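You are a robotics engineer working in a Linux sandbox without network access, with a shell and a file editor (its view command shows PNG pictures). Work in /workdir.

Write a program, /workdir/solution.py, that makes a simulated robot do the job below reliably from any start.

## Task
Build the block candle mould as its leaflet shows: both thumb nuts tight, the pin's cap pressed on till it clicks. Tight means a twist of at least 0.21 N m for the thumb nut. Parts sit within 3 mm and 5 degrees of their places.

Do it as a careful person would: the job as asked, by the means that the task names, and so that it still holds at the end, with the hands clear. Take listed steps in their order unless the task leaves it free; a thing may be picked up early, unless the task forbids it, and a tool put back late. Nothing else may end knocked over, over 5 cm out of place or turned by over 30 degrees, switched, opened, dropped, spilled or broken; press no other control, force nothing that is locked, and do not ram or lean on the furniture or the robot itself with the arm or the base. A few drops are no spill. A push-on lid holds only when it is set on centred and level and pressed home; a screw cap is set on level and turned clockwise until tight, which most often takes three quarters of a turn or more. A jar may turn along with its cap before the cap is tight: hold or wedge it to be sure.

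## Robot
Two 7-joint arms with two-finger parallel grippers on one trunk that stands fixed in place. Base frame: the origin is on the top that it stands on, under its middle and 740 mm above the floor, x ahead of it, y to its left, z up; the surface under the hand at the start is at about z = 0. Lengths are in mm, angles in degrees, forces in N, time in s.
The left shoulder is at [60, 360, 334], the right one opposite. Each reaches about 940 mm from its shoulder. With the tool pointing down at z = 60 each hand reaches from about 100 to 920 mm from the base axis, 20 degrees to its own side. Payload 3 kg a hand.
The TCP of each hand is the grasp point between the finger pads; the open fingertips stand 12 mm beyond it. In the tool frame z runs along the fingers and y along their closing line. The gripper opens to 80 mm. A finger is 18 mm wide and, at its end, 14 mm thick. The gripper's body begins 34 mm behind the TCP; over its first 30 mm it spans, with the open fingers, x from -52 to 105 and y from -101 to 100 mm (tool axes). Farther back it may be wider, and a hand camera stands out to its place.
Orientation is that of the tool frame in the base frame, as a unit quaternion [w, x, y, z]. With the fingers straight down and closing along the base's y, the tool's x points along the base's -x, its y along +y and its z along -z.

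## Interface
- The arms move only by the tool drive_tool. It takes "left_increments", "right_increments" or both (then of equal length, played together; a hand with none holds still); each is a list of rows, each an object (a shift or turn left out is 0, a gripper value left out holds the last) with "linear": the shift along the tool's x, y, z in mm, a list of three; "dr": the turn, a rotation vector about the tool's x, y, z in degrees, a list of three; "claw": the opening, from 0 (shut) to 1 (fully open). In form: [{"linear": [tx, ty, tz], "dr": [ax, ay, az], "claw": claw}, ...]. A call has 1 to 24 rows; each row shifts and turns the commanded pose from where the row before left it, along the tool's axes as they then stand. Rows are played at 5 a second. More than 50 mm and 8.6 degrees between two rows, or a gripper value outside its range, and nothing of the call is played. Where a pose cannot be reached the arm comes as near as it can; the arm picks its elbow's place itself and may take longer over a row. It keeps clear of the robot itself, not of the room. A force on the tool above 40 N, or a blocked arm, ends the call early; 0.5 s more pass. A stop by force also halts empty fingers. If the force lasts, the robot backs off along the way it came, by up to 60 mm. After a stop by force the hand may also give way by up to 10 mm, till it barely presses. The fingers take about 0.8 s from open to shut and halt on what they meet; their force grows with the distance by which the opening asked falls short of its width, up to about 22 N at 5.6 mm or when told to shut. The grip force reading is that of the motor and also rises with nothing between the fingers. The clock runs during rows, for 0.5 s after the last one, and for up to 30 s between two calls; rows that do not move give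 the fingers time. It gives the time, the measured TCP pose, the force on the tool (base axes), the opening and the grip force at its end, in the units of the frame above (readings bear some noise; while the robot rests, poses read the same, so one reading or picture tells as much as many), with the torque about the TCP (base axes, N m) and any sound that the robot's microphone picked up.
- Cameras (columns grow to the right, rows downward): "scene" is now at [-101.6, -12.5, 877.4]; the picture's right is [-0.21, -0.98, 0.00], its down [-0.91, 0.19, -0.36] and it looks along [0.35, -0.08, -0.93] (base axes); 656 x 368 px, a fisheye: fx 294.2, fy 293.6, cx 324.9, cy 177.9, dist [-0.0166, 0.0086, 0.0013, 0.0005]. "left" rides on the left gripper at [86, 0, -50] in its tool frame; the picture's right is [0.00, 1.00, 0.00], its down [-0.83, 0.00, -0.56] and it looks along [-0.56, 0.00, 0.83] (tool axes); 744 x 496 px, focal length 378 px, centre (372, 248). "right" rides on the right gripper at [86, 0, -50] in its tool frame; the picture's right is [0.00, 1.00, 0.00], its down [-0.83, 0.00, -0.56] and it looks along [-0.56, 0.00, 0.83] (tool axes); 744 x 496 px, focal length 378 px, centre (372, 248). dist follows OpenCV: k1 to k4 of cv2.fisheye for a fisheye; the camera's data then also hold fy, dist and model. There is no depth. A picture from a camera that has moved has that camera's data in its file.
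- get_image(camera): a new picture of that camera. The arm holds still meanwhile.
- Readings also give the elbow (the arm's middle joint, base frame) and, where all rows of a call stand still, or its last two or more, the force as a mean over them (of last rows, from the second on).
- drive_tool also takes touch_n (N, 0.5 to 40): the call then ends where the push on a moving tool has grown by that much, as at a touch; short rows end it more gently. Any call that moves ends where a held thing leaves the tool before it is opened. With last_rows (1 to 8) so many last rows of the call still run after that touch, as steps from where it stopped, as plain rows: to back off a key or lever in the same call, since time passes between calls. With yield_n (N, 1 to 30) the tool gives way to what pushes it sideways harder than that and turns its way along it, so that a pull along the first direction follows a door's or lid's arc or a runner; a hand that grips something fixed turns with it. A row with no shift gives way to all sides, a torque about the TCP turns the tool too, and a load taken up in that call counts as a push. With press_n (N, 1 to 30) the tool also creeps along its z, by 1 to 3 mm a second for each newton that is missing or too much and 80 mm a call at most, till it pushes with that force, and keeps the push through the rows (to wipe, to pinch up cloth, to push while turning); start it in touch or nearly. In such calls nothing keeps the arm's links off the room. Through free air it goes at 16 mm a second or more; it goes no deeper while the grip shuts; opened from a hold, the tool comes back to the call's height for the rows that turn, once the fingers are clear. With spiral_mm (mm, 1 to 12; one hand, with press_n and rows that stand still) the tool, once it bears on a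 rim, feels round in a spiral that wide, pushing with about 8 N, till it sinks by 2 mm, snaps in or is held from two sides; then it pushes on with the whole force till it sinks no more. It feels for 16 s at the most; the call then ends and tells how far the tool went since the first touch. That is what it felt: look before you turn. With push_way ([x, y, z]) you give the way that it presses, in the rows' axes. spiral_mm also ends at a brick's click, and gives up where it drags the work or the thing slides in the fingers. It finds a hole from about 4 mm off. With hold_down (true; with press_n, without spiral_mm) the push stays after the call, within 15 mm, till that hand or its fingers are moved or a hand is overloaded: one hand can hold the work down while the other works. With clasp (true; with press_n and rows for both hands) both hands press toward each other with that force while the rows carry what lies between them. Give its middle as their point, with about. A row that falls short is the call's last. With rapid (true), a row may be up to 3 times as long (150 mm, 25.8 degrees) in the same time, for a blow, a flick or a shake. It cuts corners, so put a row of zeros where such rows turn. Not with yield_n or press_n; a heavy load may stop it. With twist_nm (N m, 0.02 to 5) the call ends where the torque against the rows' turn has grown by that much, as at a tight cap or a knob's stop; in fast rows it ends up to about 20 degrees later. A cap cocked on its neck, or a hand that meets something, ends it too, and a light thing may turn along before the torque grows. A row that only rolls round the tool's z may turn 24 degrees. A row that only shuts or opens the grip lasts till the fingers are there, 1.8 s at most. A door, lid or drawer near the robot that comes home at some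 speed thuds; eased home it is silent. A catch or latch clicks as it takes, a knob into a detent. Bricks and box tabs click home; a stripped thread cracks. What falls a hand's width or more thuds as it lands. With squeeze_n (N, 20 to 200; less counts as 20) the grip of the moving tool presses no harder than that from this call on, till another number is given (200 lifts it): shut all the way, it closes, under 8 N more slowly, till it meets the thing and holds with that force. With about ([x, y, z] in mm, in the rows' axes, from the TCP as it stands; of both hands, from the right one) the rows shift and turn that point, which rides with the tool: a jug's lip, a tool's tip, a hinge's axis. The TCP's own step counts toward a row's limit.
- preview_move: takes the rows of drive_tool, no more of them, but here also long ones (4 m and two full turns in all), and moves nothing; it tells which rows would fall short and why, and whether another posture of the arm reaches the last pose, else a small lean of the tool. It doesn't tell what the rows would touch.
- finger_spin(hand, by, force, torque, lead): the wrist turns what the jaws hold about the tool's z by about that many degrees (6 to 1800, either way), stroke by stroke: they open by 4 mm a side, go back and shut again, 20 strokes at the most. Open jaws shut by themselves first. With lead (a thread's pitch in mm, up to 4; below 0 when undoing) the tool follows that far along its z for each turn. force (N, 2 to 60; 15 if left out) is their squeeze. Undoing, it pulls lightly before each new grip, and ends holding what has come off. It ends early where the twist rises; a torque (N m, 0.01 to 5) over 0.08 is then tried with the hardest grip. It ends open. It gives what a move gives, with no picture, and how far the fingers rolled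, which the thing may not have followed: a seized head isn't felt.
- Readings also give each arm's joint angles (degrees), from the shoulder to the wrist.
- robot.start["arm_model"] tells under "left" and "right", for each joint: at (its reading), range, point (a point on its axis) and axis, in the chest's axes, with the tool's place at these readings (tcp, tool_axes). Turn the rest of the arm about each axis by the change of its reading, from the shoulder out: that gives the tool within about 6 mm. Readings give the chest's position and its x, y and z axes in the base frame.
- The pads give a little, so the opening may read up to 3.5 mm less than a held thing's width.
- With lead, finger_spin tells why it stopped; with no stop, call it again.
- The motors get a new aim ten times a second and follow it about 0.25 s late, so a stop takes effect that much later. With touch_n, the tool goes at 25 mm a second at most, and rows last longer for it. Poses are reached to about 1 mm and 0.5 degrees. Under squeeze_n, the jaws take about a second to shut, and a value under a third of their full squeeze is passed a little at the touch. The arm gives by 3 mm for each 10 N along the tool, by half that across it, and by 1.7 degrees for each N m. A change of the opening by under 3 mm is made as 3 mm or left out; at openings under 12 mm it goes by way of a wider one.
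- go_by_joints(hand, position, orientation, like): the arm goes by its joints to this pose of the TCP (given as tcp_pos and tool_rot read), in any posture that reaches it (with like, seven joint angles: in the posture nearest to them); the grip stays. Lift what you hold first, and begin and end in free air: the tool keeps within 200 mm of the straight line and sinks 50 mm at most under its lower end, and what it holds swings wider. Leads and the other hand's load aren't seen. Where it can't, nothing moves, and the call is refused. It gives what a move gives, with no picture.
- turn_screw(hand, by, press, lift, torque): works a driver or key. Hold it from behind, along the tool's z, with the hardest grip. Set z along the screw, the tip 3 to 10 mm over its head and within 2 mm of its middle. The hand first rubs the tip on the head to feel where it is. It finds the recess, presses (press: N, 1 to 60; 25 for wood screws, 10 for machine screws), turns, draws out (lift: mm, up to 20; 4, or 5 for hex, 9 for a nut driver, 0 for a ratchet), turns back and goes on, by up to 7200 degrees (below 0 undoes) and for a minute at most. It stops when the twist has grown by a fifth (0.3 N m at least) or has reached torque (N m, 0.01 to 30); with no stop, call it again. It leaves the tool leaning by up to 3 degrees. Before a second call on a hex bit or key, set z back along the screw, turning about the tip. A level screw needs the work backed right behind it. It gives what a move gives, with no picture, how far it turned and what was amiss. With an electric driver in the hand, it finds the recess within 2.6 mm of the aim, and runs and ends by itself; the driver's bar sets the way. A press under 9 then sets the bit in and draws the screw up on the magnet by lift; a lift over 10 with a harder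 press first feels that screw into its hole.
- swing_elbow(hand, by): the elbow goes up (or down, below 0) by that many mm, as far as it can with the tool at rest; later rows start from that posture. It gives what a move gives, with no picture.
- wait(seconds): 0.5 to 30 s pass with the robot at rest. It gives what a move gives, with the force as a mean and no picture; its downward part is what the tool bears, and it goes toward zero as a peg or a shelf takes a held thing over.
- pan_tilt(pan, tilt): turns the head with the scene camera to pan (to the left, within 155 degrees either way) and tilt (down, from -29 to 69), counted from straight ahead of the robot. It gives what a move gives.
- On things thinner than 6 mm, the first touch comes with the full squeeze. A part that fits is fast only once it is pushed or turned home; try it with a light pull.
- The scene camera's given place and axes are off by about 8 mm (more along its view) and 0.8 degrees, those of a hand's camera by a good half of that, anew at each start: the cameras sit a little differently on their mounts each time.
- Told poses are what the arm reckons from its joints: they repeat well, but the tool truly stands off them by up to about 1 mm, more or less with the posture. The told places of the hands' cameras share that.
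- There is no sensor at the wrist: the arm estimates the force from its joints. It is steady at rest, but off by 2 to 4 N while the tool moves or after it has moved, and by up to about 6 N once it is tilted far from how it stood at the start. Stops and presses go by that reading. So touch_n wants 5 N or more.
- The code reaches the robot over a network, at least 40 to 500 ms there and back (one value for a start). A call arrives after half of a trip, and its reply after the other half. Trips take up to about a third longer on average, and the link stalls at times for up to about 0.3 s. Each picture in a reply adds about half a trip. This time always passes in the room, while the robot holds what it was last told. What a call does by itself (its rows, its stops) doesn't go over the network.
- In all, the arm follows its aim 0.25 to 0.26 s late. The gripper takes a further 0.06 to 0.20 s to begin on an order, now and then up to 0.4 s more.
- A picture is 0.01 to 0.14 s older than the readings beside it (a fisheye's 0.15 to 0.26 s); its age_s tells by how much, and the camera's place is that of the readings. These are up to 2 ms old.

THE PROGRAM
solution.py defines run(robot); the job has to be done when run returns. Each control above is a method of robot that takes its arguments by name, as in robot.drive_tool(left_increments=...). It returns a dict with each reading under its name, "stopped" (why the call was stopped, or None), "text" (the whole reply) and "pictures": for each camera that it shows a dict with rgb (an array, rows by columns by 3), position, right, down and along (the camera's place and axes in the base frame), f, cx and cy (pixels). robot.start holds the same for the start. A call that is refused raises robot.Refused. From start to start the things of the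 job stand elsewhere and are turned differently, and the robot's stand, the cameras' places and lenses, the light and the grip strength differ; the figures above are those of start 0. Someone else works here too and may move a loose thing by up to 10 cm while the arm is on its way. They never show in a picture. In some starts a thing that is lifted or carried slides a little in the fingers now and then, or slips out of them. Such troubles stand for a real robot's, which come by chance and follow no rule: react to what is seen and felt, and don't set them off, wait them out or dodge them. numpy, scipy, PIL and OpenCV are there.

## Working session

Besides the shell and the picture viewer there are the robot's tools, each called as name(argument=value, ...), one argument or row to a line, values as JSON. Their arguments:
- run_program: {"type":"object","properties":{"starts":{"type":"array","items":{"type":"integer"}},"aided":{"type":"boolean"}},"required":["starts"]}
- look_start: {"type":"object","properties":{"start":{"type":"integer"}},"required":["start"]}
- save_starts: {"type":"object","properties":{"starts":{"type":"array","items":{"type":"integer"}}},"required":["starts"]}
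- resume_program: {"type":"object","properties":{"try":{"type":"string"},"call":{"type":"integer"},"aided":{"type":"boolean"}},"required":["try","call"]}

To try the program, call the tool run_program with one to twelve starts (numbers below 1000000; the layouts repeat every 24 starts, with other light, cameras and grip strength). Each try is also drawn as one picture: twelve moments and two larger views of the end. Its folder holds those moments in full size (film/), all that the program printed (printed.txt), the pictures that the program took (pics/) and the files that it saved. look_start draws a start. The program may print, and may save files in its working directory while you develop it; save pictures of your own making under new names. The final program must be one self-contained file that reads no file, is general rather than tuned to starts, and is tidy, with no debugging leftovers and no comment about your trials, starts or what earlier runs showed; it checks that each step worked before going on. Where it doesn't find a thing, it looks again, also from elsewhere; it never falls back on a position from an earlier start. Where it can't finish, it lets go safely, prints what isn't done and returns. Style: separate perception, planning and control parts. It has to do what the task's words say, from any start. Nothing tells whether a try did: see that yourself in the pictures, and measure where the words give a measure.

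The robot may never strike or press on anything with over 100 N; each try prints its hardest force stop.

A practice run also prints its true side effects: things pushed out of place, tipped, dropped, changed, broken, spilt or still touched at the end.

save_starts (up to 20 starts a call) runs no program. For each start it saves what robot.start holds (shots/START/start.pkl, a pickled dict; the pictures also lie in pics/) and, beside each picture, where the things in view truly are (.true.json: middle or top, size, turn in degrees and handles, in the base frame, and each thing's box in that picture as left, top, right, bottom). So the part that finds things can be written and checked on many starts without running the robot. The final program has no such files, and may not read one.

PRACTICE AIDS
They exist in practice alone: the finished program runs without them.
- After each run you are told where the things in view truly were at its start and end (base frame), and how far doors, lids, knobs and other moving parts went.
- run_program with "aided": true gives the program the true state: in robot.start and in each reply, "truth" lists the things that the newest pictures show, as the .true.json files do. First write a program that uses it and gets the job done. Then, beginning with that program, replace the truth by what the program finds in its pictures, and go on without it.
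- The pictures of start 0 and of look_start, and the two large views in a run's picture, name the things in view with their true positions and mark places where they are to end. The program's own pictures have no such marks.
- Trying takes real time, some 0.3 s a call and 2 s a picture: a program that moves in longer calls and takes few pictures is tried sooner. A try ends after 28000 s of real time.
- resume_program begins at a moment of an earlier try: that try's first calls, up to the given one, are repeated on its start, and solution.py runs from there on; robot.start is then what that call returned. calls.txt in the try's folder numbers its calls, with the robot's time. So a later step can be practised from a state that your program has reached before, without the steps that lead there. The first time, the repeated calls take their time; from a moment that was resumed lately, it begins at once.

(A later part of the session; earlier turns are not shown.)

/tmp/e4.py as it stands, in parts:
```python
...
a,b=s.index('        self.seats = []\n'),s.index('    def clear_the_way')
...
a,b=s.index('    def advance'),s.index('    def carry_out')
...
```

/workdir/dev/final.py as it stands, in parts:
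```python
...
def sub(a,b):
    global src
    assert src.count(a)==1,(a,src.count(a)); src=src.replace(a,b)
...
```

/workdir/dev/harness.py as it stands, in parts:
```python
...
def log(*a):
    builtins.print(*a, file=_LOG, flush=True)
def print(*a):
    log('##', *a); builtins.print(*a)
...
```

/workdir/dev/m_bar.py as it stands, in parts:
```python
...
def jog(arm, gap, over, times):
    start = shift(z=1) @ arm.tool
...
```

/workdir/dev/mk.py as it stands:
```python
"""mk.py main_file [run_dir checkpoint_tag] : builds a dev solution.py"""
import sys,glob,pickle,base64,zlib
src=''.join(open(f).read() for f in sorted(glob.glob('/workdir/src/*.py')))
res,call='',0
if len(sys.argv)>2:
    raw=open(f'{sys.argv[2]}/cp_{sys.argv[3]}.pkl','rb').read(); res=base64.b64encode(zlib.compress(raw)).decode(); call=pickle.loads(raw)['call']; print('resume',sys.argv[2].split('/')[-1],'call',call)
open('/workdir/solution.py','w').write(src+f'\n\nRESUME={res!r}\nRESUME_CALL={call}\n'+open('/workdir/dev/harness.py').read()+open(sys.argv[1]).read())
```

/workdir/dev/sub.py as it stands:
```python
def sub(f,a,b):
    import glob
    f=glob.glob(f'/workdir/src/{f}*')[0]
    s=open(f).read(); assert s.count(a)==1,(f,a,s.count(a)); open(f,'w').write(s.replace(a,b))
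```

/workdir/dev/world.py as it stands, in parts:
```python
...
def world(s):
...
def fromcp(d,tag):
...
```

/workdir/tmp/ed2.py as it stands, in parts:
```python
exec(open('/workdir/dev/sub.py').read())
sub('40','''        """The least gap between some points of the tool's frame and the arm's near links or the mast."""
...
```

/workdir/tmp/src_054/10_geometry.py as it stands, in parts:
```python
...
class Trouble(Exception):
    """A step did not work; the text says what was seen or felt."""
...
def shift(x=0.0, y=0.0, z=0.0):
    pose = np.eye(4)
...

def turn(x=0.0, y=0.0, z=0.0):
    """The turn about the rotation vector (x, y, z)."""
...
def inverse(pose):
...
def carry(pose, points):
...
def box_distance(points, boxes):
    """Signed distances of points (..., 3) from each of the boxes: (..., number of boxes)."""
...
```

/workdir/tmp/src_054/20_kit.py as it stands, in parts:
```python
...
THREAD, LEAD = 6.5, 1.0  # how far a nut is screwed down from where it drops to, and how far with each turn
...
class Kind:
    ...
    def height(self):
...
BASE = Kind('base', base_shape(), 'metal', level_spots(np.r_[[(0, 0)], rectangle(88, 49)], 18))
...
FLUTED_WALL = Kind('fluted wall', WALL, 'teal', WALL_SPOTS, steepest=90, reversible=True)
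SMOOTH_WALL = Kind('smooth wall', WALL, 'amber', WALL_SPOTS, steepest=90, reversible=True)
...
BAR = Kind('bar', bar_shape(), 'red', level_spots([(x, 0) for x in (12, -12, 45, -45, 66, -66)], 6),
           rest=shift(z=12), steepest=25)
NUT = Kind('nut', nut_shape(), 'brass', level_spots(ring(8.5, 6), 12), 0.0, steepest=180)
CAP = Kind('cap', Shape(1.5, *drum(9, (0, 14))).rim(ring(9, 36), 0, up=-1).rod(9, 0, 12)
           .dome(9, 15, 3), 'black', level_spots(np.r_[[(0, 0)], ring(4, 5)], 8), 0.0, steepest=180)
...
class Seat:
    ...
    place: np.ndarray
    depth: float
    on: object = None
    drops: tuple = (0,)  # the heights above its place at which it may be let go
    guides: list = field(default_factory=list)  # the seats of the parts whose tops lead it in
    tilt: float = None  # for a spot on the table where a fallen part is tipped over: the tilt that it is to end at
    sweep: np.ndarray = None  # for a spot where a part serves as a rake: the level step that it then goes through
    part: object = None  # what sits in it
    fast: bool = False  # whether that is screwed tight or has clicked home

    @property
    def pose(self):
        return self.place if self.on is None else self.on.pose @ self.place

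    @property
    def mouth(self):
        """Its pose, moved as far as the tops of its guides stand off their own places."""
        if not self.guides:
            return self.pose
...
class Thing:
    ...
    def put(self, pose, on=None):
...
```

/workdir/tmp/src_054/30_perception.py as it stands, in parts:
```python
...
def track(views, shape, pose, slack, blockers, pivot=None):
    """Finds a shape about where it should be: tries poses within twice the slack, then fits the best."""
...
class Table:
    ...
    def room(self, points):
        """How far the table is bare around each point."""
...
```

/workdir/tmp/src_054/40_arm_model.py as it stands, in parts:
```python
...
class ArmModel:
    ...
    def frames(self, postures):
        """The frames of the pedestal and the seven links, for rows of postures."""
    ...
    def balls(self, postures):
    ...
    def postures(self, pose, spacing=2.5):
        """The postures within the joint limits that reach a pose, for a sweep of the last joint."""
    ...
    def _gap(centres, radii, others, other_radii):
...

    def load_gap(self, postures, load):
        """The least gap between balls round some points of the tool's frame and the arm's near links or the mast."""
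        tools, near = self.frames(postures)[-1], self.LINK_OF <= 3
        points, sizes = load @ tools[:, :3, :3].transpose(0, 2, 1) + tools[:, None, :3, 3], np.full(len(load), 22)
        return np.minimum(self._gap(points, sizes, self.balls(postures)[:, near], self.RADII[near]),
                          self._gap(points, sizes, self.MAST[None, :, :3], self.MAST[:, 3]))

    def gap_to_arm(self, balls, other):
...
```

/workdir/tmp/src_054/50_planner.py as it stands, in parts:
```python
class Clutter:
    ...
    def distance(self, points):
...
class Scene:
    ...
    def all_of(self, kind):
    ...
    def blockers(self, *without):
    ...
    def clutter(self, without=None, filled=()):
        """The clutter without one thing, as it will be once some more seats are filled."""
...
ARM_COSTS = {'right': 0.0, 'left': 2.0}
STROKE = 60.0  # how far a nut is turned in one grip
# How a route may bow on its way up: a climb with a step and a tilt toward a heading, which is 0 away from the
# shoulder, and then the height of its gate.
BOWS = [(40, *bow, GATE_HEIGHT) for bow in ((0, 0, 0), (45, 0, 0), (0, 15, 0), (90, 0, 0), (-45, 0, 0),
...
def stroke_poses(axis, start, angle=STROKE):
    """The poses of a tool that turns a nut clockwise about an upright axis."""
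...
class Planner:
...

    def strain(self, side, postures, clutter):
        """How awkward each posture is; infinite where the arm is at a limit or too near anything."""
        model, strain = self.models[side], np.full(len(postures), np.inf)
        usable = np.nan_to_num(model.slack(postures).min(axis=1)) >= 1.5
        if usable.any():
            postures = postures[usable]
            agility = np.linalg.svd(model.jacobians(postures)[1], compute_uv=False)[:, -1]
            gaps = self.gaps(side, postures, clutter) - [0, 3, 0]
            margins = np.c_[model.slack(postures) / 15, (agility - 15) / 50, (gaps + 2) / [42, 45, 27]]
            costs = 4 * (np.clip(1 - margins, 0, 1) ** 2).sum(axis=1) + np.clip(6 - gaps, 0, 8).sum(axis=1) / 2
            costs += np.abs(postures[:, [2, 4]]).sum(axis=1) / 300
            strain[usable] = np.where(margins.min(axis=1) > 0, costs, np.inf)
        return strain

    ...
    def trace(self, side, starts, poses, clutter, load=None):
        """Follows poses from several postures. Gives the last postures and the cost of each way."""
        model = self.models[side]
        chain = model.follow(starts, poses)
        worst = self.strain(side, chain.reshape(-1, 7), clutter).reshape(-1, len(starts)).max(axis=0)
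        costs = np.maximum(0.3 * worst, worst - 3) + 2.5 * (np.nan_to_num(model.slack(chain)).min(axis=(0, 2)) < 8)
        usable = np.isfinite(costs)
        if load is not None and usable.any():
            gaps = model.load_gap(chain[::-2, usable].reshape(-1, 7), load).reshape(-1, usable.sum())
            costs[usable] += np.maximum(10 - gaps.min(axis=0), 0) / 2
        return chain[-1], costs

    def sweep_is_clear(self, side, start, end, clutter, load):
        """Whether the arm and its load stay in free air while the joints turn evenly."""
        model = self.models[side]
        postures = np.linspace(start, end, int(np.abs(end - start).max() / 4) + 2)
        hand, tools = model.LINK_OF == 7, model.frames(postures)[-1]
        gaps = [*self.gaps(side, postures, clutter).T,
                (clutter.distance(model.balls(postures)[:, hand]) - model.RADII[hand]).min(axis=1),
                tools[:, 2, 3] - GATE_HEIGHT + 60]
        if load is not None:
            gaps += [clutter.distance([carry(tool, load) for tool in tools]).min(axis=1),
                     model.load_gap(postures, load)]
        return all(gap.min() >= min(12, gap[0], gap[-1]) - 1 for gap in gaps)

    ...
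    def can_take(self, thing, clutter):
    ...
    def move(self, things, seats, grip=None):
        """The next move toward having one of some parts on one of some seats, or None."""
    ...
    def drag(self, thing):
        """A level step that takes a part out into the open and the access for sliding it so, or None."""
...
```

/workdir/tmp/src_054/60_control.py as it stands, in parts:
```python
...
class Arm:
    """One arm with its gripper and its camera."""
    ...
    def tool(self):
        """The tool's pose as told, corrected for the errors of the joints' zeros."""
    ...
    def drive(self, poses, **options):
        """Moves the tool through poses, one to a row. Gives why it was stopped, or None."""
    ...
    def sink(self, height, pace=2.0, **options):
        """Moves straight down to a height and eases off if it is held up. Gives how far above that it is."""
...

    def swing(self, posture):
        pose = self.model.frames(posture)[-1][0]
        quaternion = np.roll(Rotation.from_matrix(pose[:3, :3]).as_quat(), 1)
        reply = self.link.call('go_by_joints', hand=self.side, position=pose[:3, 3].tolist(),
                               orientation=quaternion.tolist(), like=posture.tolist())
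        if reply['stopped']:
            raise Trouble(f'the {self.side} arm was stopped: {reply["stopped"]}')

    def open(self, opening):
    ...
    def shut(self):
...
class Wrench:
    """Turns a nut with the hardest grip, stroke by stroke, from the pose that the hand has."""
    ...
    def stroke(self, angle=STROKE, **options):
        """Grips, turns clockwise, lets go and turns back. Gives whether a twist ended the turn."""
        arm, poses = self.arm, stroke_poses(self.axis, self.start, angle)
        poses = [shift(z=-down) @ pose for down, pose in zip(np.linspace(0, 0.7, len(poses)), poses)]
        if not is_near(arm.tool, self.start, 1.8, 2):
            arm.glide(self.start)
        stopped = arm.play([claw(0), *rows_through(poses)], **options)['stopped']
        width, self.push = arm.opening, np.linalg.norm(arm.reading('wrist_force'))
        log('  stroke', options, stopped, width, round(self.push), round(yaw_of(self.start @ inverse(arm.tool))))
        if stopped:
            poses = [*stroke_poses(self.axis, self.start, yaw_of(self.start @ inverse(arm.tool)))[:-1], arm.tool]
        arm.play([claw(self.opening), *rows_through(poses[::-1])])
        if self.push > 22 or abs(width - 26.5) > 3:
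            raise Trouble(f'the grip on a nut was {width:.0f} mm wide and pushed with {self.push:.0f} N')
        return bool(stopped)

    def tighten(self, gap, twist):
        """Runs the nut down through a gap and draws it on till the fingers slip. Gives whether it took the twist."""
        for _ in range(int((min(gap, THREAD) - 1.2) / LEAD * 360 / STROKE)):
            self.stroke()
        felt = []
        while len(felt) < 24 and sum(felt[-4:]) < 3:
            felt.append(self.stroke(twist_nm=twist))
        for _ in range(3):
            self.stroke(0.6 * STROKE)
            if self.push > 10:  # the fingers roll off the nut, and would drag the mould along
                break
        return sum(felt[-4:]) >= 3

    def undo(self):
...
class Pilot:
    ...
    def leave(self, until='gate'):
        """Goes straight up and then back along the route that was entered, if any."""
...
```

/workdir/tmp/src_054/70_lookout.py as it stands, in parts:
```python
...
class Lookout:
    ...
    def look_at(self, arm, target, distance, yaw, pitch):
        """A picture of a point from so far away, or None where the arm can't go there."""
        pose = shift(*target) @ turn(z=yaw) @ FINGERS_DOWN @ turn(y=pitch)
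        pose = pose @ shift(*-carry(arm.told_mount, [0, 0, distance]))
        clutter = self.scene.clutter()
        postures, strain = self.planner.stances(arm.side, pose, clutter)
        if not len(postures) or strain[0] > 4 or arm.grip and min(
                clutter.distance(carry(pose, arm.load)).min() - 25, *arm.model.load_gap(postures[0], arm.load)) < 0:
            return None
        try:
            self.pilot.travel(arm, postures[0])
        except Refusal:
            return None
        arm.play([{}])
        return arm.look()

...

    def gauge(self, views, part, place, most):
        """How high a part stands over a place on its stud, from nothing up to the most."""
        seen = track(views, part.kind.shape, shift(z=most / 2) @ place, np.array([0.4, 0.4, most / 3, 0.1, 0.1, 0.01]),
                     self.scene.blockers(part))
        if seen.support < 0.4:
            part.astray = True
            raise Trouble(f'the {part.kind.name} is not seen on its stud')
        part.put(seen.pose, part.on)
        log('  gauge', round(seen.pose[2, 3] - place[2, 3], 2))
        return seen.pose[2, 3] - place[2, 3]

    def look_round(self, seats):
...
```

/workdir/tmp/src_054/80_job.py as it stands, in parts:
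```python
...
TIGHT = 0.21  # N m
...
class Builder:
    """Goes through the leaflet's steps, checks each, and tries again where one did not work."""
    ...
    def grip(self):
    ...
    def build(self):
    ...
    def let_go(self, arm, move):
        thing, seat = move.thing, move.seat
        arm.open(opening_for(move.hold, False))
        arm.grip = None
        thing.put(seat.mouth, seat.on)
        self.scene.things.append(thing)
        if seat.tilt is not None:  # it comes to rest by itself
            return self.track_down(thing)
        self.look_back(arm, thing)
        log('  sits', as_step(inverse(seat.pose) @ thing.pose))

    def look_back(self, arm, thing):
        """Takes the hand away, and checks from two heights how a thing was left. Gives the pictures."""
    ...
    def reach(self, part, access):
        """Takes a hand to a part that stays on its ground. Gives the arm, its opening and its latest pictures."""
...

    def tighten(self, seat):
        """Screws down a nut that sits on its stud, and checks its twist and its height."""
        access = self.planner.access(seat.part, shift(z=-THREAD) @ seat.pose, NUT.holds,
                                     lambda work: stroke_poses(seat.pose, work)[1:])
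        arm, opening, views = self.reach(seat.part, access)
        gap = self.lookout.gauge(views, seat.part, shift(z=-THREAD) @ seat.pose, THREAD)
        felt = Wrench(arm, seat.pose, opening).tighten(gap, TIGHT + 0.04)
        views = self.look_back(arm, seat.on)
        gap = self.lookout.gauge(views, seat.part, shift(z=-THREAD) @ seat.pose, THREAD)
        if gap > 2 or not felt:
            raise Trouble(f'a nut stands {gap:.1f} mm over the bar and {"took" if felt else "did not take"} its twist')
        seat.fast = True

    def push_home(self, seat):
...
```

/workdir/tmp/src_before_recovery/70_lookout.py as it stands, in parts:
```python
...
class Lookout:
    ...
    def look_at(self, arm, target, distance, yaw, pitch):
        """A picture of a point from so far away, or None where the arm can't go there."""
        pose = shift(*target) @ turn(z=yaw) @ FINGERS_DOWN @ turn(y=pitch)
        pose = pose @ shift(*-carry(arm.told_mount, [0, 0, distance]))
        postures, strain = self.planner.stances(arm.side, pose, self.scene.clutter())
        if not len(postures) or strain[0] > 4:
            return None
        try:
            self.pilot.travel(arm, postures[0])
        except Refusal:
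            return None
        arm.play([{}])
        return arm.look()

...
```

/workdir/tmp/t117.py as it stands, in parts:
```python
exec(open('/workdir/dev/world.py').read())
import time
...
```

```bash
cd /workdir && python3 - <<'EOF'
exec(open('dev/sub.py').read())
# load against the other arm
sub('40','''    def load_gap(self, postures, load):
        """The least gap between balls round some points of the tool's frame and the arm's near links or the mast."""
        tools, near = self.frames(postures)[-1], self.LINK_OF <= 3
        points, sizes = load @ tools[:, :3, :3].transpose(0, 2, 1) + tools[:, None, :3, 3], np.full(len(load), 22)
        return np.minimum(self._gap(points, sizes, self.balls(postures)[:, near], self.RADII[near]),
                          self._gap(points, sizes, self.MAST[None, :, :3], self.MAST[:, 3]))
''','''    def load_gap(self, postures, load, other):
        """The least gap from balls round some points of the tool's frame to the near links, the mast or another arm."""
        tools, near = self.frames(postures)[-1], self.LINK_OF <= 3
        points, sizes = load @ tools[:, :3, :3].transpose(0, 2, 1) + tools[:, None, :3, 3], np.full(len(load), 22)
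        return np.min([self._gap(points, sizes, self.balls(postures)[:, near], self.RADII[near]),
                       self._gap(points, sizes, self.MAST[None, :, :3], self.MAST[:, 3]),
                       self._gap(points, sizes, other, self.RADII)], axis=0)
''')
sub('50','''    def strain(self, side, postures, clutter):''','''    def load_gaps(self, side, postures, load):
        """For each posture, the gap between a held part's points and the robot."""
        return self.models[side].load_gap(postures, load, self.other_arm[side])

    def strain(self, side, postures, clutter):''')
sub('50',"gaps = model.load_gap(chain[::-2, usable].reshape(-1, 7), load)","gaps = self.load_gaps(side, chain[::-2, usable].reshape(-1, 7), load)")
sub('50',"                     model.load_gap(postures, load)]","                     self.load_gaps(side, postures, load)]")
sub('70','''        if not len(postures) or strain[0] > 4 or arm.grip and min(
                clutter.distance(carry(pose, arm.load)).min() - 25, *arm.model.load_gap(postures[0], arm.load)) < 0:
            return None
''','''        if not len(postures) or strain[0] > 4:
            return None
        if arm.grip and min(clutter.distance(carry(pose, arm.load)).min() - 25,
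                            *self.planner.load_gaps(arm.side, postures[0], arm.load)) < 0:
            return None
''')
# strokes, jog
sub('20','''    fast: bool = False  # whether that is screwed tight or has clicked home
''','''    fast: bool = False  # whether that is screwed tight or has clicked home
    strokes: int = 0  # through how many strokes a nut has run down freely
''')
sub('50','''STROKE = 60.0  # how far a nut is turned in one grip
''','''STROKE = 60.0  # how far a nut is turned in one grip
STROKES = THREAD / LEAD * 360 / STROKE  # how many of these take it down to the bar
''')
sub('60','''    def tighten(self, gap, twist):
        """Runs the nut down through a gap and draws it on till the fingers slip. Gives whether it took the twist."""
        for _ in range(int((min(gap, THREAD) - 1.2) / LEAD * 360 / STROKE)):
            self.stroke()
        felt = []
        while len(felt) < 24 and sum(felt[-4:]) < 3:
            felt.append(self.stroke(twist_nm=twist))
        for _ in range(3):
            self.stroke(0.6 * STROKE)
            if self.push > 10:  # the fingers roll off the nut, and would drag the mould along
                break
        return sum(felt[-4:]) >= 3
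''','''    def tighten(self, seat, twist):
        """Runs a seat's nut down and draws it on till the fingers slip. Gives whether it then takes a twist at once.

        The reading of the twist is noisy, so it counts only where it has ended three strokes out of four.
        """
        while seat.strokes < STROKES / 2:
            self.stroke()
            seat.strokes += 1
        for rounds in range(5):
            felt = []
            while sum(felt[-4:]) < 3:
                if len(felt) > 0.7 * STROKES:
                    return False
                felt.append(self.stroke(twist_nm=twist))
                seat.strokes += not felt[-1]
            self.stroke(0.6 * STROKE)
            if self.push < 10:  # else the fingers roll off the nut, and would drag the mould along
                self.stroke(0.6 * STROKE)
            if rounds and len(felt) <= 4:
                return True
        return False
''')
sub('60','''        """Grips, turns clockwise, lets go and turns back. Gives whether a twist ended the turn."""''','''        """Grips, turns clockwise through an angle, lets go and turns back. Gives whether a twist ended the turn."""''')
sub('60','''    def swing(self, posture):
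        pose = self.model''','''    def jog(self):
        """Knocks what lies loose between the open fingers from side to side."""
        start, sways = shift(z=1) @ self.tool, np.outer((1, -1, 1), (2, 3.3, 4, 5, 6, 6))
        self.drive([start @ shift(y=sway) for sway in (*sways.flat, 0, 0)])

    def swing(self, posture):
        pose = self.model''')
sub('80','''        arm.grip = None
        thing.put(seat.mouth, seat.on)
        self.scene.things.append(thing)
''','''        arm.grip = None
        thing.put(seat.mouth, seat.on)
        self.scene.things.append(thing)
        if seat.on and thing.kind is BAR:  # a step on the studs can hold it up
            arm.jog()
''')
sub('80','''    def tighten(self, seat):
        """Screws down a nut that sits on its stud, and checks its twist and its height."""
        access = self.planner.access(seat.part, shift(z=-THREAD) @ seat.pose, NUT.holds,
                                     lambda work: stroke_poses(seat.pose, work)[1:])
        arm, opening, views = self.reach(seat.part, access)
        gap = self.lookout.gauge(views, seat.part, shift(z=-THREAD) @ seat.pose, THREAD)
        felt = Wrench(arm, seat.pose, opening).tighten(gap, TIGHT + 0.04)
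        views = self.look_back(arm, seat.on)
        gap = self.lookout.gauge(views, seat.part, shift(z=-THREAD) @ seat.pose, THREAD)
        if gap > 2 or not felt:
            raise Trouble(f'a nut stands {gap:.1f} mm over the bar and {"took" if felt else "did not take"} its twist')
        seat.fast = True
''','''    def wrench(self, seat, angle):
        """Takes a hand to a nut that sits on its stud, for strokes through an angle."""
        access = self.planner.access(seat.part, shift(z=-THREAD) @ seat.pose, NUT.holds,
                                     lambda work: stroke_poses(seat.pose, work, angle)[1:])
        arm, opening, views = self.reach(seat.part, access)
        self.lookout.gauge(views, seat)
        return Wrench(arm, seat.pose, opening)

    def tighten(self, seat):
        """Screws down a nut, and checks its twist, its height and how many strokes it took."""
        wrench = self.wrench(seat, STROKE)
        felt = wrench.tighten(seat, TIGHT + 0.04)
        gap = self.lookout.gauge(self.look_back(wrench.arm, seat.on), seat)
        if felt and seat.strokes < 0.76 * STROKES and self.effort[self.free_bar] < 2:
            return self.free_bar()
        if gap > 3 or not felt:
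            raise Trouble(f'a nut stands {gap:.1f} mm over the bar and {"took" if felt else "did not take"} its twist')
        seat.fast = True

    def free_bar(self):
        """Eases the nuts and jogs the bar down off the step on the studs."""
        print('A nut has come to bear too soon.')
        self.effort[self.free_bar] += 1
        for seat in self.seats:
            if seat.part and seat.strokes:
                wrench, seat.fast = self.wrench(seat, -STROKE), False
                for _ in range(3):
                    wrench.stroke(-STROKE)
                    seat.strokes -= 1
                self.pilot.leave()
        bar, = self.scene.all_of(BAR)
        arm, _, _ = self.reach(bar, self.planner.access(bar, bar.pose, BAR.holds))
        arm.jog()
        self.pilot.leave()
''')
sub('70','''    def gauge(self, views, part, place, most):
        """How high a part stands over a place on its stud, from nothing up to the most."""
        seen = track(views, part.kind.shape, shift(z=most / 2) @ place, np.array([0.4, 0.4, most / 3, 0.1, 0.1, 0.01]),
                     self.scene.blockers(part))
        if seen.support < 0.4:
            part.astray = True
            raise Trouble(f'the {part.kind.name} is not seen on its stud')
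        part.put(seen.pose, part.on)
        log('  gauge', round(seen.pose[2, 3] - place[2, 3], 2))
        return seen.pose[2, 3] - place[2, 3]
''','''    def gauge(self, views, seat):
        """How high a seat's nut stands over its place on the bar."""
        nut, slack = seat.part, np.array([0.4, 0.4, THREAD / 3, 0.1, 0.1, 0.01])
        seen = track(views, NUT.shape, shift(z=-THREAD / 2) @ seat.pose, slack, self.scene.blockers(nut))
        if seen.support < 0.4:
            nut.astray = True
            raise Trouble('the nut is not seen on its stud')
        nut.put(seen.pose, nut.on)
        log('  gauge', round((seen.pose - seat.pose)[2, 3] + THREAD, 2), seat.strokes)
        return (seen.pose - seat.pose)[2, 3] + THREAD
''')
EOF
grep -n "load_gap\|gauge(" src/* dev/*.py | cut -c1-140; cat dev/t_map.py; cat dev/final.py
```

```text
src/40_arm_model.py:143:    def load_gap(self, postures, load, other):
src/50_planner.py:217:    def load_gaps(self, side, postures, load):
src/50_planner.py:219:        return self.models[side].load_gap(postures, load, self.other_arm[side])
src/50_planner.py:250:            gaps = self.load_gaps(side, chain[::-2, usable].reshape(-1, 7), load).reshape(-1, usable.sum())
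src/50_planner.py:264:                     self.load_gaps(side, postures, load)]
src/50_planner.py:304:        def load_gap(pose):
src/50_planner.py:307:        least_gap = min(3, load_gap(lifted[-1]) - 1)
src/50_planner.py:313:            if hand_is_clear(with_part, way, opening) and all(load_gap(pose) > least_gap for pose in way):
src/70_lookout.py:37:                            *self.planner.load_gaps(arm.side, postures[0], arm.load)) < 0:
src/70_lookout.py:180:    def gauge(self, views, seat):
src/80_job.py:403:        self.lookout.gauge(views, seat)
src/80_job.py:410:        gap = self.lookout.gauge(self.look_back(wrench.arm, seat.on), seat)
dev/m_drop.py:6:    _gauge(self, *a); return 0
dev/m_mix.py:13:    _gauge(self, *a); return 0
dev/m_rake2.py:6:    _gauge(self, *a); return 0
dev/m_short.py:6:    _gauge(self, *a); return 0
# t_map.py run:kind:back ... : caches replay cases, draws top views
exec(open('/workdir/dev/t_replay.py').read()); exec(open('/workdir/dev/t_fall.py').read())
def cached(a):
    run,name,back=a.split(':'); kind=KINDS[name]; S,P,L,views,th,mid,seats=replay(run,kind,int(back)); f=f'/workdir/tmp/case_{run}_{name[:4]}.npy'
    if not os.path.exists(f): np.save(f,L.seek(views,th,mid,seats).pose)
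    th.put(np.load(f)); th.astray=False
    return S,P,th,next(s for s in seats if s.kind is kind and not s.part)
def topview(S,th,extra=()):
    room=S.table._room; im=np.zeros((750,1380,3),np.uint8); im[:]=np.where(cv2.resize(room,(1380,750))[::-1,::-1,None]>0,(225,245,225),(255,255,255))
    f=lambda p:(int(510-p[1]),int(660-p[0])); cl=S.clutter(th)
    for p in cl.points[np.argsort(cl.points[:,2])][1:]: cv2.circle(im,f(p),2,(int(max(0,200-p[2]*2)),int(max(0,200-p[2]*2)),200 if p[2]<40 else 60),-1)
    for p in carry(th.pose,th.kind.shape.skin): cv2.circle(im,f(p),2,(0,180,0),-1)
    for p in extra: cv2.circle(im,f(p),5,(255,0,0),-1)
    for c in ((60,-360),(60,360),(-20,0)): cv2.circle(im,f(c),90 if c[1] else 55,(0,0,0),1)
    return cv2.resize(im,None,fx=0.55,fy=0.55,interpolation=cv2.INTER_AREA)
if sys.argv[0].endswith('t_map.py'):
    ims=[]
    for a in sys.argv[1:]:
        if ':' in a: S,P,th,seat=cached(a)
        else: s,S,P,th,seat,steps=case(KINDS[a.split('/')[0]],int(a.split('/')[1]))
        ims.append(topview(S,th,[s.pose[:3,3] for s in P.bare_spots(th)]))
    grid(ims,2)
"""final.py : builds the tidy solution.py from src (drops the dev hooks)."""
import glob,re,ast
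src=''.join(open(f).read() for f in sorted(glob.glob('/workdir/src/*.py')))
lines=src.split('\n'); drop=set()
for node in ast.walk(ast.parse(src)):
    if isinstance(node,ast.Expr) and isinstance(node.value,ast.Call) and getattr(node.value.func,'id','') in ('log','checkpoint'):
        drop|=set(range(node.lineno-1,node.end_lineno))
src='\n'.join(l for k,l in enumerate(lines) if k not in drop and not l.endswith('# dev'))
def sub(a,b):
    global src
    assert src.count(a)==1,(a,src.count(a)); src=src.replace(a,b)
sub('''        if not self.seats:
            self.pilot.begin()
            self.lookout.survey()
            self.seats = leaflet_steps(*self.scene.all_of(BASE))
''','''        self.pilot.begin()
        self.lookout.survey()
        self.seats = leaflet_steps(*self.scene.all_of(BASE))
''')
sub(' * (not self.seats[0].part)','')
sub('def __init__(self, robot, start):\n        self.link, self.scene, self.arms = Link(robot), Scene(), {}','def __init__(self, robot):\n        self.link, self.scene, self.arms, start = Link(robot), Scene(), {}, robot.start')
sub('Builder(robot, robot.start)','Builder(robot)')
ast.parse(src); open('/workdir/solution.py','w').write(src)
for k,l in enumerate(src.split('\n')):
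    if len(l)>120: print('long',k+1,len(l),l.strip()[:60])
print(len(src.split('\n')),'lines')
```

```bash
cd /workdir && cat > dev/m_hang.py <<'EOF'
def _bar(n='centring bar'):
    t = [t for k, t in _TRUTH if t['name'] == n]
    return t[-1]['foot_top_z'] if t else None
_jog, _jogs = Arm.jog, [0]
def jog(self):
    _jogs[0] += 1
    before = _bar()
    if _jogs[0] > 1:
        _jog(self)
    log('INJECT jog', before, _bar())
Arm.jog = jog
_let_go = Builder.let_go
def let_go(self, arm, move):
    if move.seat.kind is BAR and move.seat.on and not _jogs[0]:
        level = (move.seat.pose @ move.twin @ inverse(arm.grip.pose))[2, 3]
        home = shift(z=level - arm.tool[2, 3]) @ arm.tool
        for k in range(10):
            off = move.seat.pose[:2, 0] * (1.6 if k % 2 else -1.6)
            arm.drive([shift(z=3) @ home, shift(z=5) @ home, shift(*off, 5) @ home, shift(*off, 5) @ home])
            arm.sink(level - 3, 1.5, touch_n=7)
            arm.open(26)
            if _bar()[0] > 118: break
            arm.drive([shift(z=2) @ home, home, home])
            arm.shut()
    _let_go(self, arm, move)
Builder.let_go = let_go
_tighten = Builder.tighten
def tighten(self, seat):
    _tighten(self, seat)
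    log('INJECT tightened', seat.strokes, seat.fast, _bar(), [t['foot_top_z'] for k, t in _TRUTH if t['name'] == 'thumb nut'][-2:])
    if all(s.fast for s in self.seats if s.kind is NUT) and not self.effort[self.free_bar]:
        self.free_bar()
Builder.tighten = tighten
def dev_main(b, st):
    b.build()
_steps = leaflet_steps
def leaflet_steps(base):
    return [s for s in _steps(base) if s.kind not in (FLUTED_WALL, SMOOTH_WALL)]
EOF
python3 dev/mk.py dev/m_hang.py
cat > tmp/mc_cap.py <<'EOF'
exec(open('/workdir/dev/world.py').read())
rng=np.random.default_rng(1); out=[]
for rep in range(8):
  for s in range(108,120):
    d=f'056_start{s}'
    try: S,P=fromcp(d,'13')
    except Exception as e: continue
    cap=S.all_of(CAP)[0]; home=cap.pose[:3,3].copy(); cl=S.clutter(cap); base=S.all_of(BASE)[0]
    for k in range(3):
        while True:
            p=home+np.r_[rng.normal(0,85,2),0]
            if S.table.room(p[None])[0]>0 or 0:
                if cl.distance(p+[0,0,7])>11: break
            elif cl.distance(p+[0,0,7])>11 and 150<p[0]<520 and -650<p[1]<200 and not any(box_distance(carry(inverse(t.pose),(p+[0,0,7])[None]),t.kind.shape.solids).min()<10 for t in S.things if t is not cap): break
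        cap.put(shift(*p)); t0=time.process_time()
        r='take' if P.can_take(cap,cl) else 'drag' if P.drag(cap) else 'NONE'
        print(s,p[:2].round(),r,round(time.process_time()-t0),flush=True)
EOF
(OMP_NUM_THREADS=1 timeout 2400 nice python3 tmp/mc_cap.py > tmp/mc_cap.txt 2>&1 &); sleep 20; cat tmp/mc_cap.txt
```

```text
108 [ 270. -484.] take 0
108 [ 195. -504.] take 0
108 [ 272. -528.] take 0
109 [ 502. -334.] take 0
109 [ 437. -394.] take 0
109 [ 459. -329.] take 0
110 [ 275. -273.] take 0
110 [ 205. -270.] take 1
110 [ 272. -272.] take 0
111 [ 247. -546.] take 0
111 [ 122. -667.] take 0
111 [ 155. -613.] take 0
112 [390. -45.] take 0
112 [ 477. -162.] take 0
112 [ 437. -209.] take 0
113 [  87. -267.] NONE 9
113 [ 186. -289.] take 4
113 [ 183. -200.] take 0
114 [ 444. -111.] take 0
114 [491.   7.] take 0
114 [ 468. -138.] take 0
115 [ 339. -290.] take 0
```

run_program(
  starts=[117,114,217,223,235,109],
  aided=true,
)

```text
start 117: the program ran to its end; ended at 2100 s after 1011 calls; force stops 0; side effects: none; picture: runs/060_start117/film.png
truly, at the start (base frame, mm): mould base middle [349.0, -392.0, 69.0], turned -180.0 degrees; wick pin middle [435.0, -266.0, 64.0], turned 95.0 degrees; corner post middle [450.0, -162.0, 55.0], turned -85.0 degrees; corner post middle [455.0, -212.0, 55.0], turned -85.0 degrees; corner post middle [400.0, -167.0, 55.0], turned -85.0 degrees; corner post middle [405.0, -217.0, 55.0], turned -85.0 degrees; fluted mould wall middle [353.0, -197.0, 48.0], turned -85.0 degrees; fluted mould wall middle [315.0, -200.0, 48.0], turned -85.0 degrees; smooth mould wall middle [277.0, -204.0, 48.0], turned -85.0 degrees; smooth mould wall middle [240.0, -207.0, 48.0], turned -85.0 degrees;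 top frame middle [430.0, -621.0, 17.0], turned -86.0 degrees; centring bar middle [343.0, -628.0, 16.0], turned -86.0 degrees; pin cap middle [313.0, -483.0, 8.0], turned -157.0 degrees; mould leaflet middle [614.0, -367.0, 133.0], turned -95.0 degrees; puzzle leaflet middle [604.0, 190.0, 133.0], turned -90.0 degrees; parts block middle [352.0, -223.0, 9.0], turned -85.0 degrees
truly, at the end (base frame, mm): mould base middle [349.0, -392.0, 69.0], turned -179.0 degrees; mould pad middle [349.0, -393.0, 24.0], turned 90.0 degrees; wick pin middle [350.0, -393.0, 85.0], turned 136.0 degrees; corner post middle [385.0, -427.0, 57.0], turned 1.0 degrees; corner post middle [313.0, -429.0, 57.0], turned 91.0 degrees; corner post middle [313.0, -356.0, 57.0], turned 91.0 degrees; corner post middle [385.0, -356.0, 57.0], turned -180.0 degrees; fluted mould wall middle [353.0, -197.0, 48.0], turned -85.0 degrees; fluted mould wall middle [315.0, -200.0, 48.0], turned -85.0 degrees; smooth mould wall middle [277.0, -204.0, 48.0], turned -85.0 degrees; smooth mould wall middle [240.0, -207.0, 48.0], turned -85.0 degrees; top frame middle [348.0, -393.0, 112.0], turned -179.0 degrees; centring bar middle [349.0, -393.0, 121.0], turned 1.0 degrees; thumb nut middle [427.0, -391.0, 132.0], turned 52.0 degrees; thumb nut middle [271.0, -393.0, 132.0], turned 62.0 degrees; pin cap middle [350.0, -393.0, 144.0], turned -19.0 degrees
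truly, parts that move: light switch rocker turns from -7 (shut) to 7 (open) degrees: 7 at the start, 7 to 7 on the way, 7 at the end
Trouble: the right arm was stopped: stopped (right hand): the held thing left the tool; the commanded pose is now the measured one.
The post is no longer in the fingers.
The post is found 49 mm from where it was thought to be, tilted by 93 degrees.
Trouble: there is no free way for the right arm.
Trouble: there is no free way for the right arm.
A nut has come to bear too soon.
A nut has come to bear too soon.
The mould is built.

start 114: the program ran to its end; ended at 1989 s after 985 calls; force stops 0; side effects: none; picture: runs/060_start114/film.png
truly, at the start (base frame, mm): mould base middle [255.0, -106.0, 69.0], turned 61.0 degrees; mould pad middle [417.0, -164.0, 7.0], turned 3.0 degrees; corner post middle [348.0, 162.0, 55.0], turned -96.0 degrees; corner post middle [342.0, 112.0, 55.0], turned -96.0 degrees; corner post middle [298.0, 167.0, 55.0], turned -96.0 degrees; corner post middle [293.0, 117.0, 55.0], turned -96.0 degrees; fluted mould wall middle [246.0, 147.0, 48.0], turned -96.0 degrees; fluted mould wall middle [208.0, 151.0, 48.0], turned -96.0 degrees; smooth mould wall middle [170.0, 155.0, 48.0], turned -96.0 degrees; smooth mould wall middle [132.0, 159.0, 48.0], turned -96.0 degrees; top frame middle [405.0, -340.0, 17.0], turned -99.0 degrees; centring bar middle [318.0, -326.0, 16.0], turned -99.0 degrees; thumb nut middle [169.0, -251.0, 7.0], turned 92.0 degrees; pin cap middle [440.0, -68.0, 8.0], turned -111.0 degrees; puzzle leaflet middle [604.0, 490.0, 133.0], turned -90.0 degrees; frame rest middle [379.0, -336.0, 6.0], turned -99.0 degrees
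truly, at the end (base frame, mm): mould base middle [256.0, -106.0, 69.0], turned 60.0 degrees; mould pad middle [257.0, -107.0, 24.0], turned -120.0 degrees; wick pin middle [258.0, -107.0, 85.0], turned -127.0 degrees; corner post middle [269.0, -156.0, 57.0], turned 150.0 degrees; corner post middle [207.0, -120.0, 57.0], turned -120.0 degrees; corner post middle [243.0, -57.0, 57.0], turned 60.0 degrees; fluted mould wall middle [246.0, 147.0, 48.0], turned -96.0 degrees; fluted mould wall middle [208.0, 151.0, 48.0], turned -96.0 degrees; smooth mould wall middle [170.0, 155.0, 48.0], turned -96.0 degrees; smooth mould wall middle [132.0, 159.0, 48.0], turned -96.0 degrees; top frame middle [257.0, -107.0, 112.0], turned -120.0 degrees; centring bar middle [257.0, -106.0, 121.0], turned -120.0 degrees; thumb nut middle [218.0, -174.0, 132.0], turned 48.0 degrees; thumb nut middle [295.0, -39.0, 132.0], turned 53.0 degrees
truly, parts that move: light switch rocker turns from -7 (shut) to 7 (open) degrees: 7 at the start, 7 to 7 on the way, 7 at the end
Trouble: the right hand was stopped: stopped in row 6 (right hand): the held thing left the tool; the commanded pose is now the measured one.
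The nut is no longer in the fingers.
The nut is found 1 mm from where it was thought to be, tilted by 0 degrees.
A nut has come to bear too soon.
The mould is built.

start 217: the program ran to its end; ended at 788 s after 399 calls; force stops 1, the hardest at 40 N; side effects: none; picture: runs/060_start217/film.png
truly, at the start (base frame, mm): mould base middle [382.0, -413.0, 69.0], turned -43.0 degrees; wick pin middle [378.0, -266.0, 64.0], turned 88.0 degrees; corner post middle [407.0, -165.0, 55.0], turned -92.0 degrees; corner post middle [405.0, -215.0, 55.0], turned -92.0 degrees; corner post middle [357.0, -163.0, 55.0], turned -92.0 degrees; corner post middle [355.0, -213.0, 55.0], turned -92.0 degrees; fluted mould wall middle [306.0, -186.0, 48.0], turned -92.0 degrees; fluted mould wall middle [268.0, -184.0, 48.0], turned -92.0 degrees; smooth mould wall middle [230.0, -183.0, 48.0], turned -92.0 degrees; smooth mould wall middle [192.0, -181.0, 48.0], turned -92.0 degrees; top frame middle [410.0, -628.0, 17.0], turned -88.0 degrees; centring bar middle [322.0, -631.0, 16.0], turned -88.0 degrees; frame rest middle [384.0, -629.0, 6.0], turned -88.0 degrees; mould leaflet middle [630.0, -443.0, 133.0], turned -87.0 degrees; white interlocking candle middle [405.0, -52.0, 17.0], turned -85.0 degrees; puzzle leaflet middle [604.0, 190.0, 133.0], turned -90.0 degrees
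truly, at the end (base frame, mm): mould base middle [382.0, -413.0, 69.0], turned -43.0 degrees; mould pad middle [383.0, -413.0, 24.0], turned -133.0 degrees; wick pin middle [379.0, -265.0, 64.0], turned -10.0 degrees; corner post middle [407.0, -165.0, 55.0], turned -92.0 degrees; corner post middle [405.0, -215.0, 55.0], turned -92.0 degrees; corner post middle [357.0, -163.0, 55.0], turned -92.0 degrees; corner post middle [355.0, -213.0, 55.0], turned -92.0 degrees; fluted mould wall middle [306.0, -186.0, 48.0], turned -92.0 degrees; fluted mould wall middle [268.0, -184.0, 48.0], turned -92.0 degrees; smooth mould wall middle [230.0, -183.0, 48.0], turned -92.0 degrees; smooth mould wall middle [192.0, -181.0, 48.0], turned -92.0 degrees; top frame middle [410.0, -628.0, 17.0], turned -88.0 degrees; centring bar middle [322.0, -631.0, 16.0], turned -88.0 degrees; thumb nut middle [273.0, -584.0, 7.0], turned 79.0 degrees; thumb nut middle [206.0, -608.0, 7.0], turned -65.0 degrees; pin cap middle [226.0, -550.0, 8.0], turned 4.0 degrees
truly, parts that move: light switch rocker turns from -7 (shut) to 7 (open) degrees: 7 at the start, 7 to 7 on the way, 7 at the end
Trouble: the right arm was stopped: stopped (right hand): the held thing left the tool; the commanded pose is now the measured one.
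The pad is no longer in the fingers.
The pad is found 45 mm from where it was thought to be, tilted by 90 degrees.
Trouble: the right hand was stopped: stopped in row 8 (right hand): the held thing left the tool; the commanded pose is now the measured one.
The pad is no longer in the fingers.
The pad is found 16 mm from where it was thought to be, tilted by 5 degrees.
Trouble: the pin is held up at the mouth of its place.
Trouble: the pin is held up at the mouth of its place.
Trouble: the pin is held up at the mouth of its place.
Trouble: the pin is held up at the mouth of its place.
Trouble: the pin is held up at the mouth of its place.
Trouble: the pin is held up at the mouth of its place.
Trouble: the pin stopped 3 mm above its place.
Giving up: one step has failed too often.
Not done: the pin is not in its place, the post is not in its place, the post is not in its place, the post is not in its place, the post is not in its place, the frame is not in its place, the bar is not in its place, the nut is not in its place, the nut is not in its place, the cap is not in its place.

start 223: the program ran to its end; ended at 2093 s after 1074 calls; force stops 3, the hardest at 40 N; side effects: none; picture: runs/060_start223/film.png
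truly, at the start (base frame, mm): mould base middle [260.0, -130.0, 69.0], turned 27.0 degrees; mould pad middle [180.0, -280.0, 7.0], turned -99.0 degrees; corner post middle [319.0, 121.0, 55.0], turned -99.0 degrees; corner post middle [311.0, 72.0, 55.0], turned -99.0 degrees; corner post middle [270.0, 130.0, 55.0], turned -99.0 degrees; corner post middle [262.0, 80.0, 55.0], turned -99.0 degrees; fluted mould wall middle [217.0, 113.0, 48.0], turned -99.0 degrees; fluted mould wall middle [179.0, 119.0, 48.0], turned -99.0 degrees; smooth mould wall middle [142.0, 126.0, 48.0], turned -99.0 degrees; smooth mould wall middle [104.0, 132.0, 48.0], turned -99.0 degrees; top frame middle [371.0, -338.0, 17.0], turned -91.0 degrees; centring bar middle [283.0, -337.0, 16.0], turned -91.0 degrees; thumb nut middle [236.0, -364.0, 7.0], turned -170.0 degrees; pin cap middle [410.0, -28.0, 8.0], turned 84.0 degrees; mould leaflet middle [584.0, -124.0, 133.0], turned -87.0 degrees; light switch rocker middle [735.0, -250.0, 453.0], turned to 7.0 degrees (shut -7.0, open 7.0)
truly, at the end (base frame, mm): mould base middle [258.0, -128.0, 69.0], turned 27.0 degrees; mould pad middle [259.0, -129.0, 24.0], turned -153.0 degrees; wick pin middle [258.0, -128.0, 85.0], turned 109.0 degrees; corner post middle [242.0, -177.0, 57.0], turned -154.0 degrees; corner post middle [210.0, -112.0, 57.0], turned 27.0 degrees; corner post middle [274.0, -80.0, 57.0], turned -63.0 degrees; fluted mould wall middle [217.0, 113.0, 48.0], turned -99.0 degrees; fluted mould wall middle [179.0, 120.0, 48.0], turned -99.0 degrees; smooth mould wall middle [142.0, 126.0, 48.0], turned -99.0 degrees; smooth mould wall middle [104.0, 132.0, 48.0], turned -99.0 degrees; top frame middle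 [259.0, -129.0, 112.0], turned 27.0 degrees; centring bar middle [259.0, -129.0, 121.0], turned -153.0 degrees; thumb nut middle [189.0, -163.0, 132.0], turned -158.0 degrees; thumb nut middle [328.0, -94.0, 132.0], turned 59.0 degrees
truly, parts that move: light switch rocker turns from -7 (shut) to 7 (open) degrees: 7 at the start, 7 to 7 on the way, 7 at the end
Trouble: the right hand was stopped: stopped in row 6 (right hand): the held thing left the tool; the commanded pose is now the measured one.
The post is no longer in the fingers.
The post is found 1 mm from where it was thought to be, tilted by 0 degrees.
Trouble: the right hand was stopped: stopped in row 10 (right hand): the held thing left the tool; the commanded pose is now the measured one.
The post is no longer in the fingers.
The post is found 23 mm from where it was thought to be, tilted by 29 degrees.
Trouble: the frame is not seen where it should be.
The frame is found 1 mm from where it was thought to be, tilted by 0 degrees.
A nut has come to bear too soon.
The mould is built.

start 235: the program ran to its end; ended at 1968 s after 986 calls; force stops 0; side effects: none; picture: runs/060_start235/film.png
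truly, at the start (base frame, mm): mould base middle [349.0, -123.0, 69.0], turned -29.0 degrees; mould pad middle [164.0, -139.0, 7.0], turned -25.0 degrees; corner post middle [330.0, 150.0, 55.0], turned -91.0 degrees; corner post middle [330.0, 100.0, 55.0], turned -91.0 degrees; corner post middle [280.0, 151.0, 55.0], turned -91.0 degrees; corner post middle [280.0, 101.0, 55.0], turned -91.0 degrees; fluted mould wall middle [230.0, 127.0, 48.0], turned -91.0 degrees; fluted mould wall middle [192.0, 127.0, 48.0], turned -91.0 degrees; smooth mould wall middle [154.0, 128.0, 48.0], turned -91.0 degrees; smooth mould wall middle [116.0, 128.0, 48.0], turned -91.0 degrees; top frame middle [402.0, -344.0, 17.0], turned -86.0 degrees; centring bar middle [315.0, -350.0, 16.0], turned -86.0 degrees; thumb nut middle [260.0, -415.0, 7.0], turned -135.0 degrees; thumb nut middle [185.0, -240.0, 7.0], turned 87.0 degrees; light switch rocker middle [785.0, -250.0, 453.0], turned to 7.0 degrees (shut -7.0, open 7.0); mould leaflet middle [618.0, -142.0, 133.0], turned -95.0 degrees
truly, at the end (base frame, mm): mould base middle [349.0, -124.0, 69.0], turned -28.0 degrees; corner post middle [397.0, -108.0, 57.0], turned 62.0 degrees; corner post middle [334.0, -75.0, 57.0], turned 152.0 degrees; corner post middle [300.0, -139.0, 57.0], turned -118.0 degrees; fluted mould wall middle [230.0, 127.0, 48.0], turned -91.0 degrees; fluted mould wall middle [192.0, 127.0, 48.0], turned -91.0 degrees; smooth mould wall middle [154.0, 128.0, 48.0], turned -91.0 degrees; smooth mould wall middle [116.0, 128.0, 48.0], turned -91.0 degrees; top frame middle [349.0, -123.0, 112.0], turned 152.0 degrees; centring bar middle [349.0, -124.0, 121.0], turned -28.0 degrees; thumb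 nut middle [418.0, -160.0, 132.0], turned -126.0 degrees; thumb nut middle [280.0, -87.0, 132.0], turned -127.0 degrees; pin cap middle [348.0, -124.0, 144.0], turned -12.0 degrees
truly, parts that move: light switch rocker turns from -7 (shut) to 7 (open) degrees: 7 at the start, 7 to 7 on the way, 7 at the end
Trouble: the left hand was stopped: stopped in row 10 (left hand): the held thing left the tool; the commanded pose is now the measured one.
The nut is no longer in the fingers.
The nut is found 87 mm from where it was thought to be, tilted by 178 degrees.
The nut is found 4 mm from where it was thought to be, tilted by 91 degrees.
A nut has come to bear too soon.
Trouble: the left hand was stopped: stopped in row 4 (left hand): the held thing left the tool; the commanded pose is now the measured one.
The cap is no longer in the fingers.
The cap is found 137 mm from where it was thought to be, tilted by 91 degrees.
The mould is built.

start 109: the program ran to its end; ended at 1838 s after 995 calls; force stops 0; side effects: none; picture: runs/060_start109/film.png
truly, at the start (base frame, mm): mould base middle [191.0, -74.0, 69.0], turned 15.0 degrees; mould pad middle [352.0, -73.0, 7.0], turned 59.0 degrees; corner post middle [316.0, 225.0, 55.0], turned -74.0 degrees; corner post middle [330.0, 176.0, 55.0], turned -74.0 degrees; corner post middle [268.0, 211.0, 55.0], turned -74.0 degrees; corner post middle [281.0, 163.0, 55.0], turned -74.0 degrees; fluted mould wall middle [227.0, 174.0, 48.0], turned -74.0 degrees; fluted mould wall middle [190.0, 164.0, 48.0], turned -74.0 degrees; smooth mould wall middle [153.0, 153.0, 48.0], turned -74.0 degrees; smooth mould wall middle [117.0, 143.0, 48.0], turned -74.0 degrees; top frame middle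 [357.0, -283.0, 17.0], turned -96.0 degrees; centring bar middle [269.0, -274.0, 16.0], turned -96.0 degrees; thumb nut middle [355.0, -150.0, 7.0], turned -19.0 degrees; thumb nut middle [202.0, -245.0, 7.0], turned 32.0 degrees; mould leaflet middle [565.0, -19.0, 133.0], turned -89.0 degrees; light switch rocker middle [735.0, -200.0, 453.0], turned to 7.0 degrees (shut -7.0, open 7.0)
truly, at the end (base frame, mm): mould base middle [190.0, -74.0, 69.0], turned 15.0 degrees; mould pad middle [189.0, -74.0, 24.0], turned 104.0 degrees; wick pin middle [189.0, -73.0, 85.0], turned 52.0 degrees; corner post middle [146.0, -48.0, 57.0], turned 105.0 degrees; corner post middle [164.0, -118.0, 57.0], turned -165.0 degrees; corner post middle [233.0, -100.0, 57.0], turned 15.0 degrees; fluted mould wall middle [227.0, 174.0, 48.0], turned -74.0 degrees; fluted mould wall middle [190.0, 164.0, 48.0], turned -74.0 degrees; smooth mould wall middle [153.0, 153.0, 48.0], turned -74.0 degrees; smooth mould wall middle [117.0, 143.0, 48.0], turned -74.0 degrees; top frame middle [190.0, -75.0, 112.0], turned 15.0 degrees; centring bar middle [189.0, -75.0, 121.0], turned -165.0 degrees; thumb nut middle [114.0, -94.0, 132.0], turned -54.0 degrees; thumb nut middle [265.0, -54.0, 132.0], turned -89.0 degrees
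truly, parts that move: light switch rocker turns from -7 (shut) to 7 (open) degrees: 7 at the start, 7 to 7 on the way, 7 at the end
Trouble: the left hand was stopped: stopped in row 5 (left hand): the held thing left the tool; the commanded pose is now the measured one.
The nut is no longer in the fingers.
The nut is found 43 mm from where it was thought to be, tilted by 178 degrees.
The nut is found 4 mm from where it was thought to be, tilted by 90 degrees.
A nut has come to bear too soon.
The mould is built.
```

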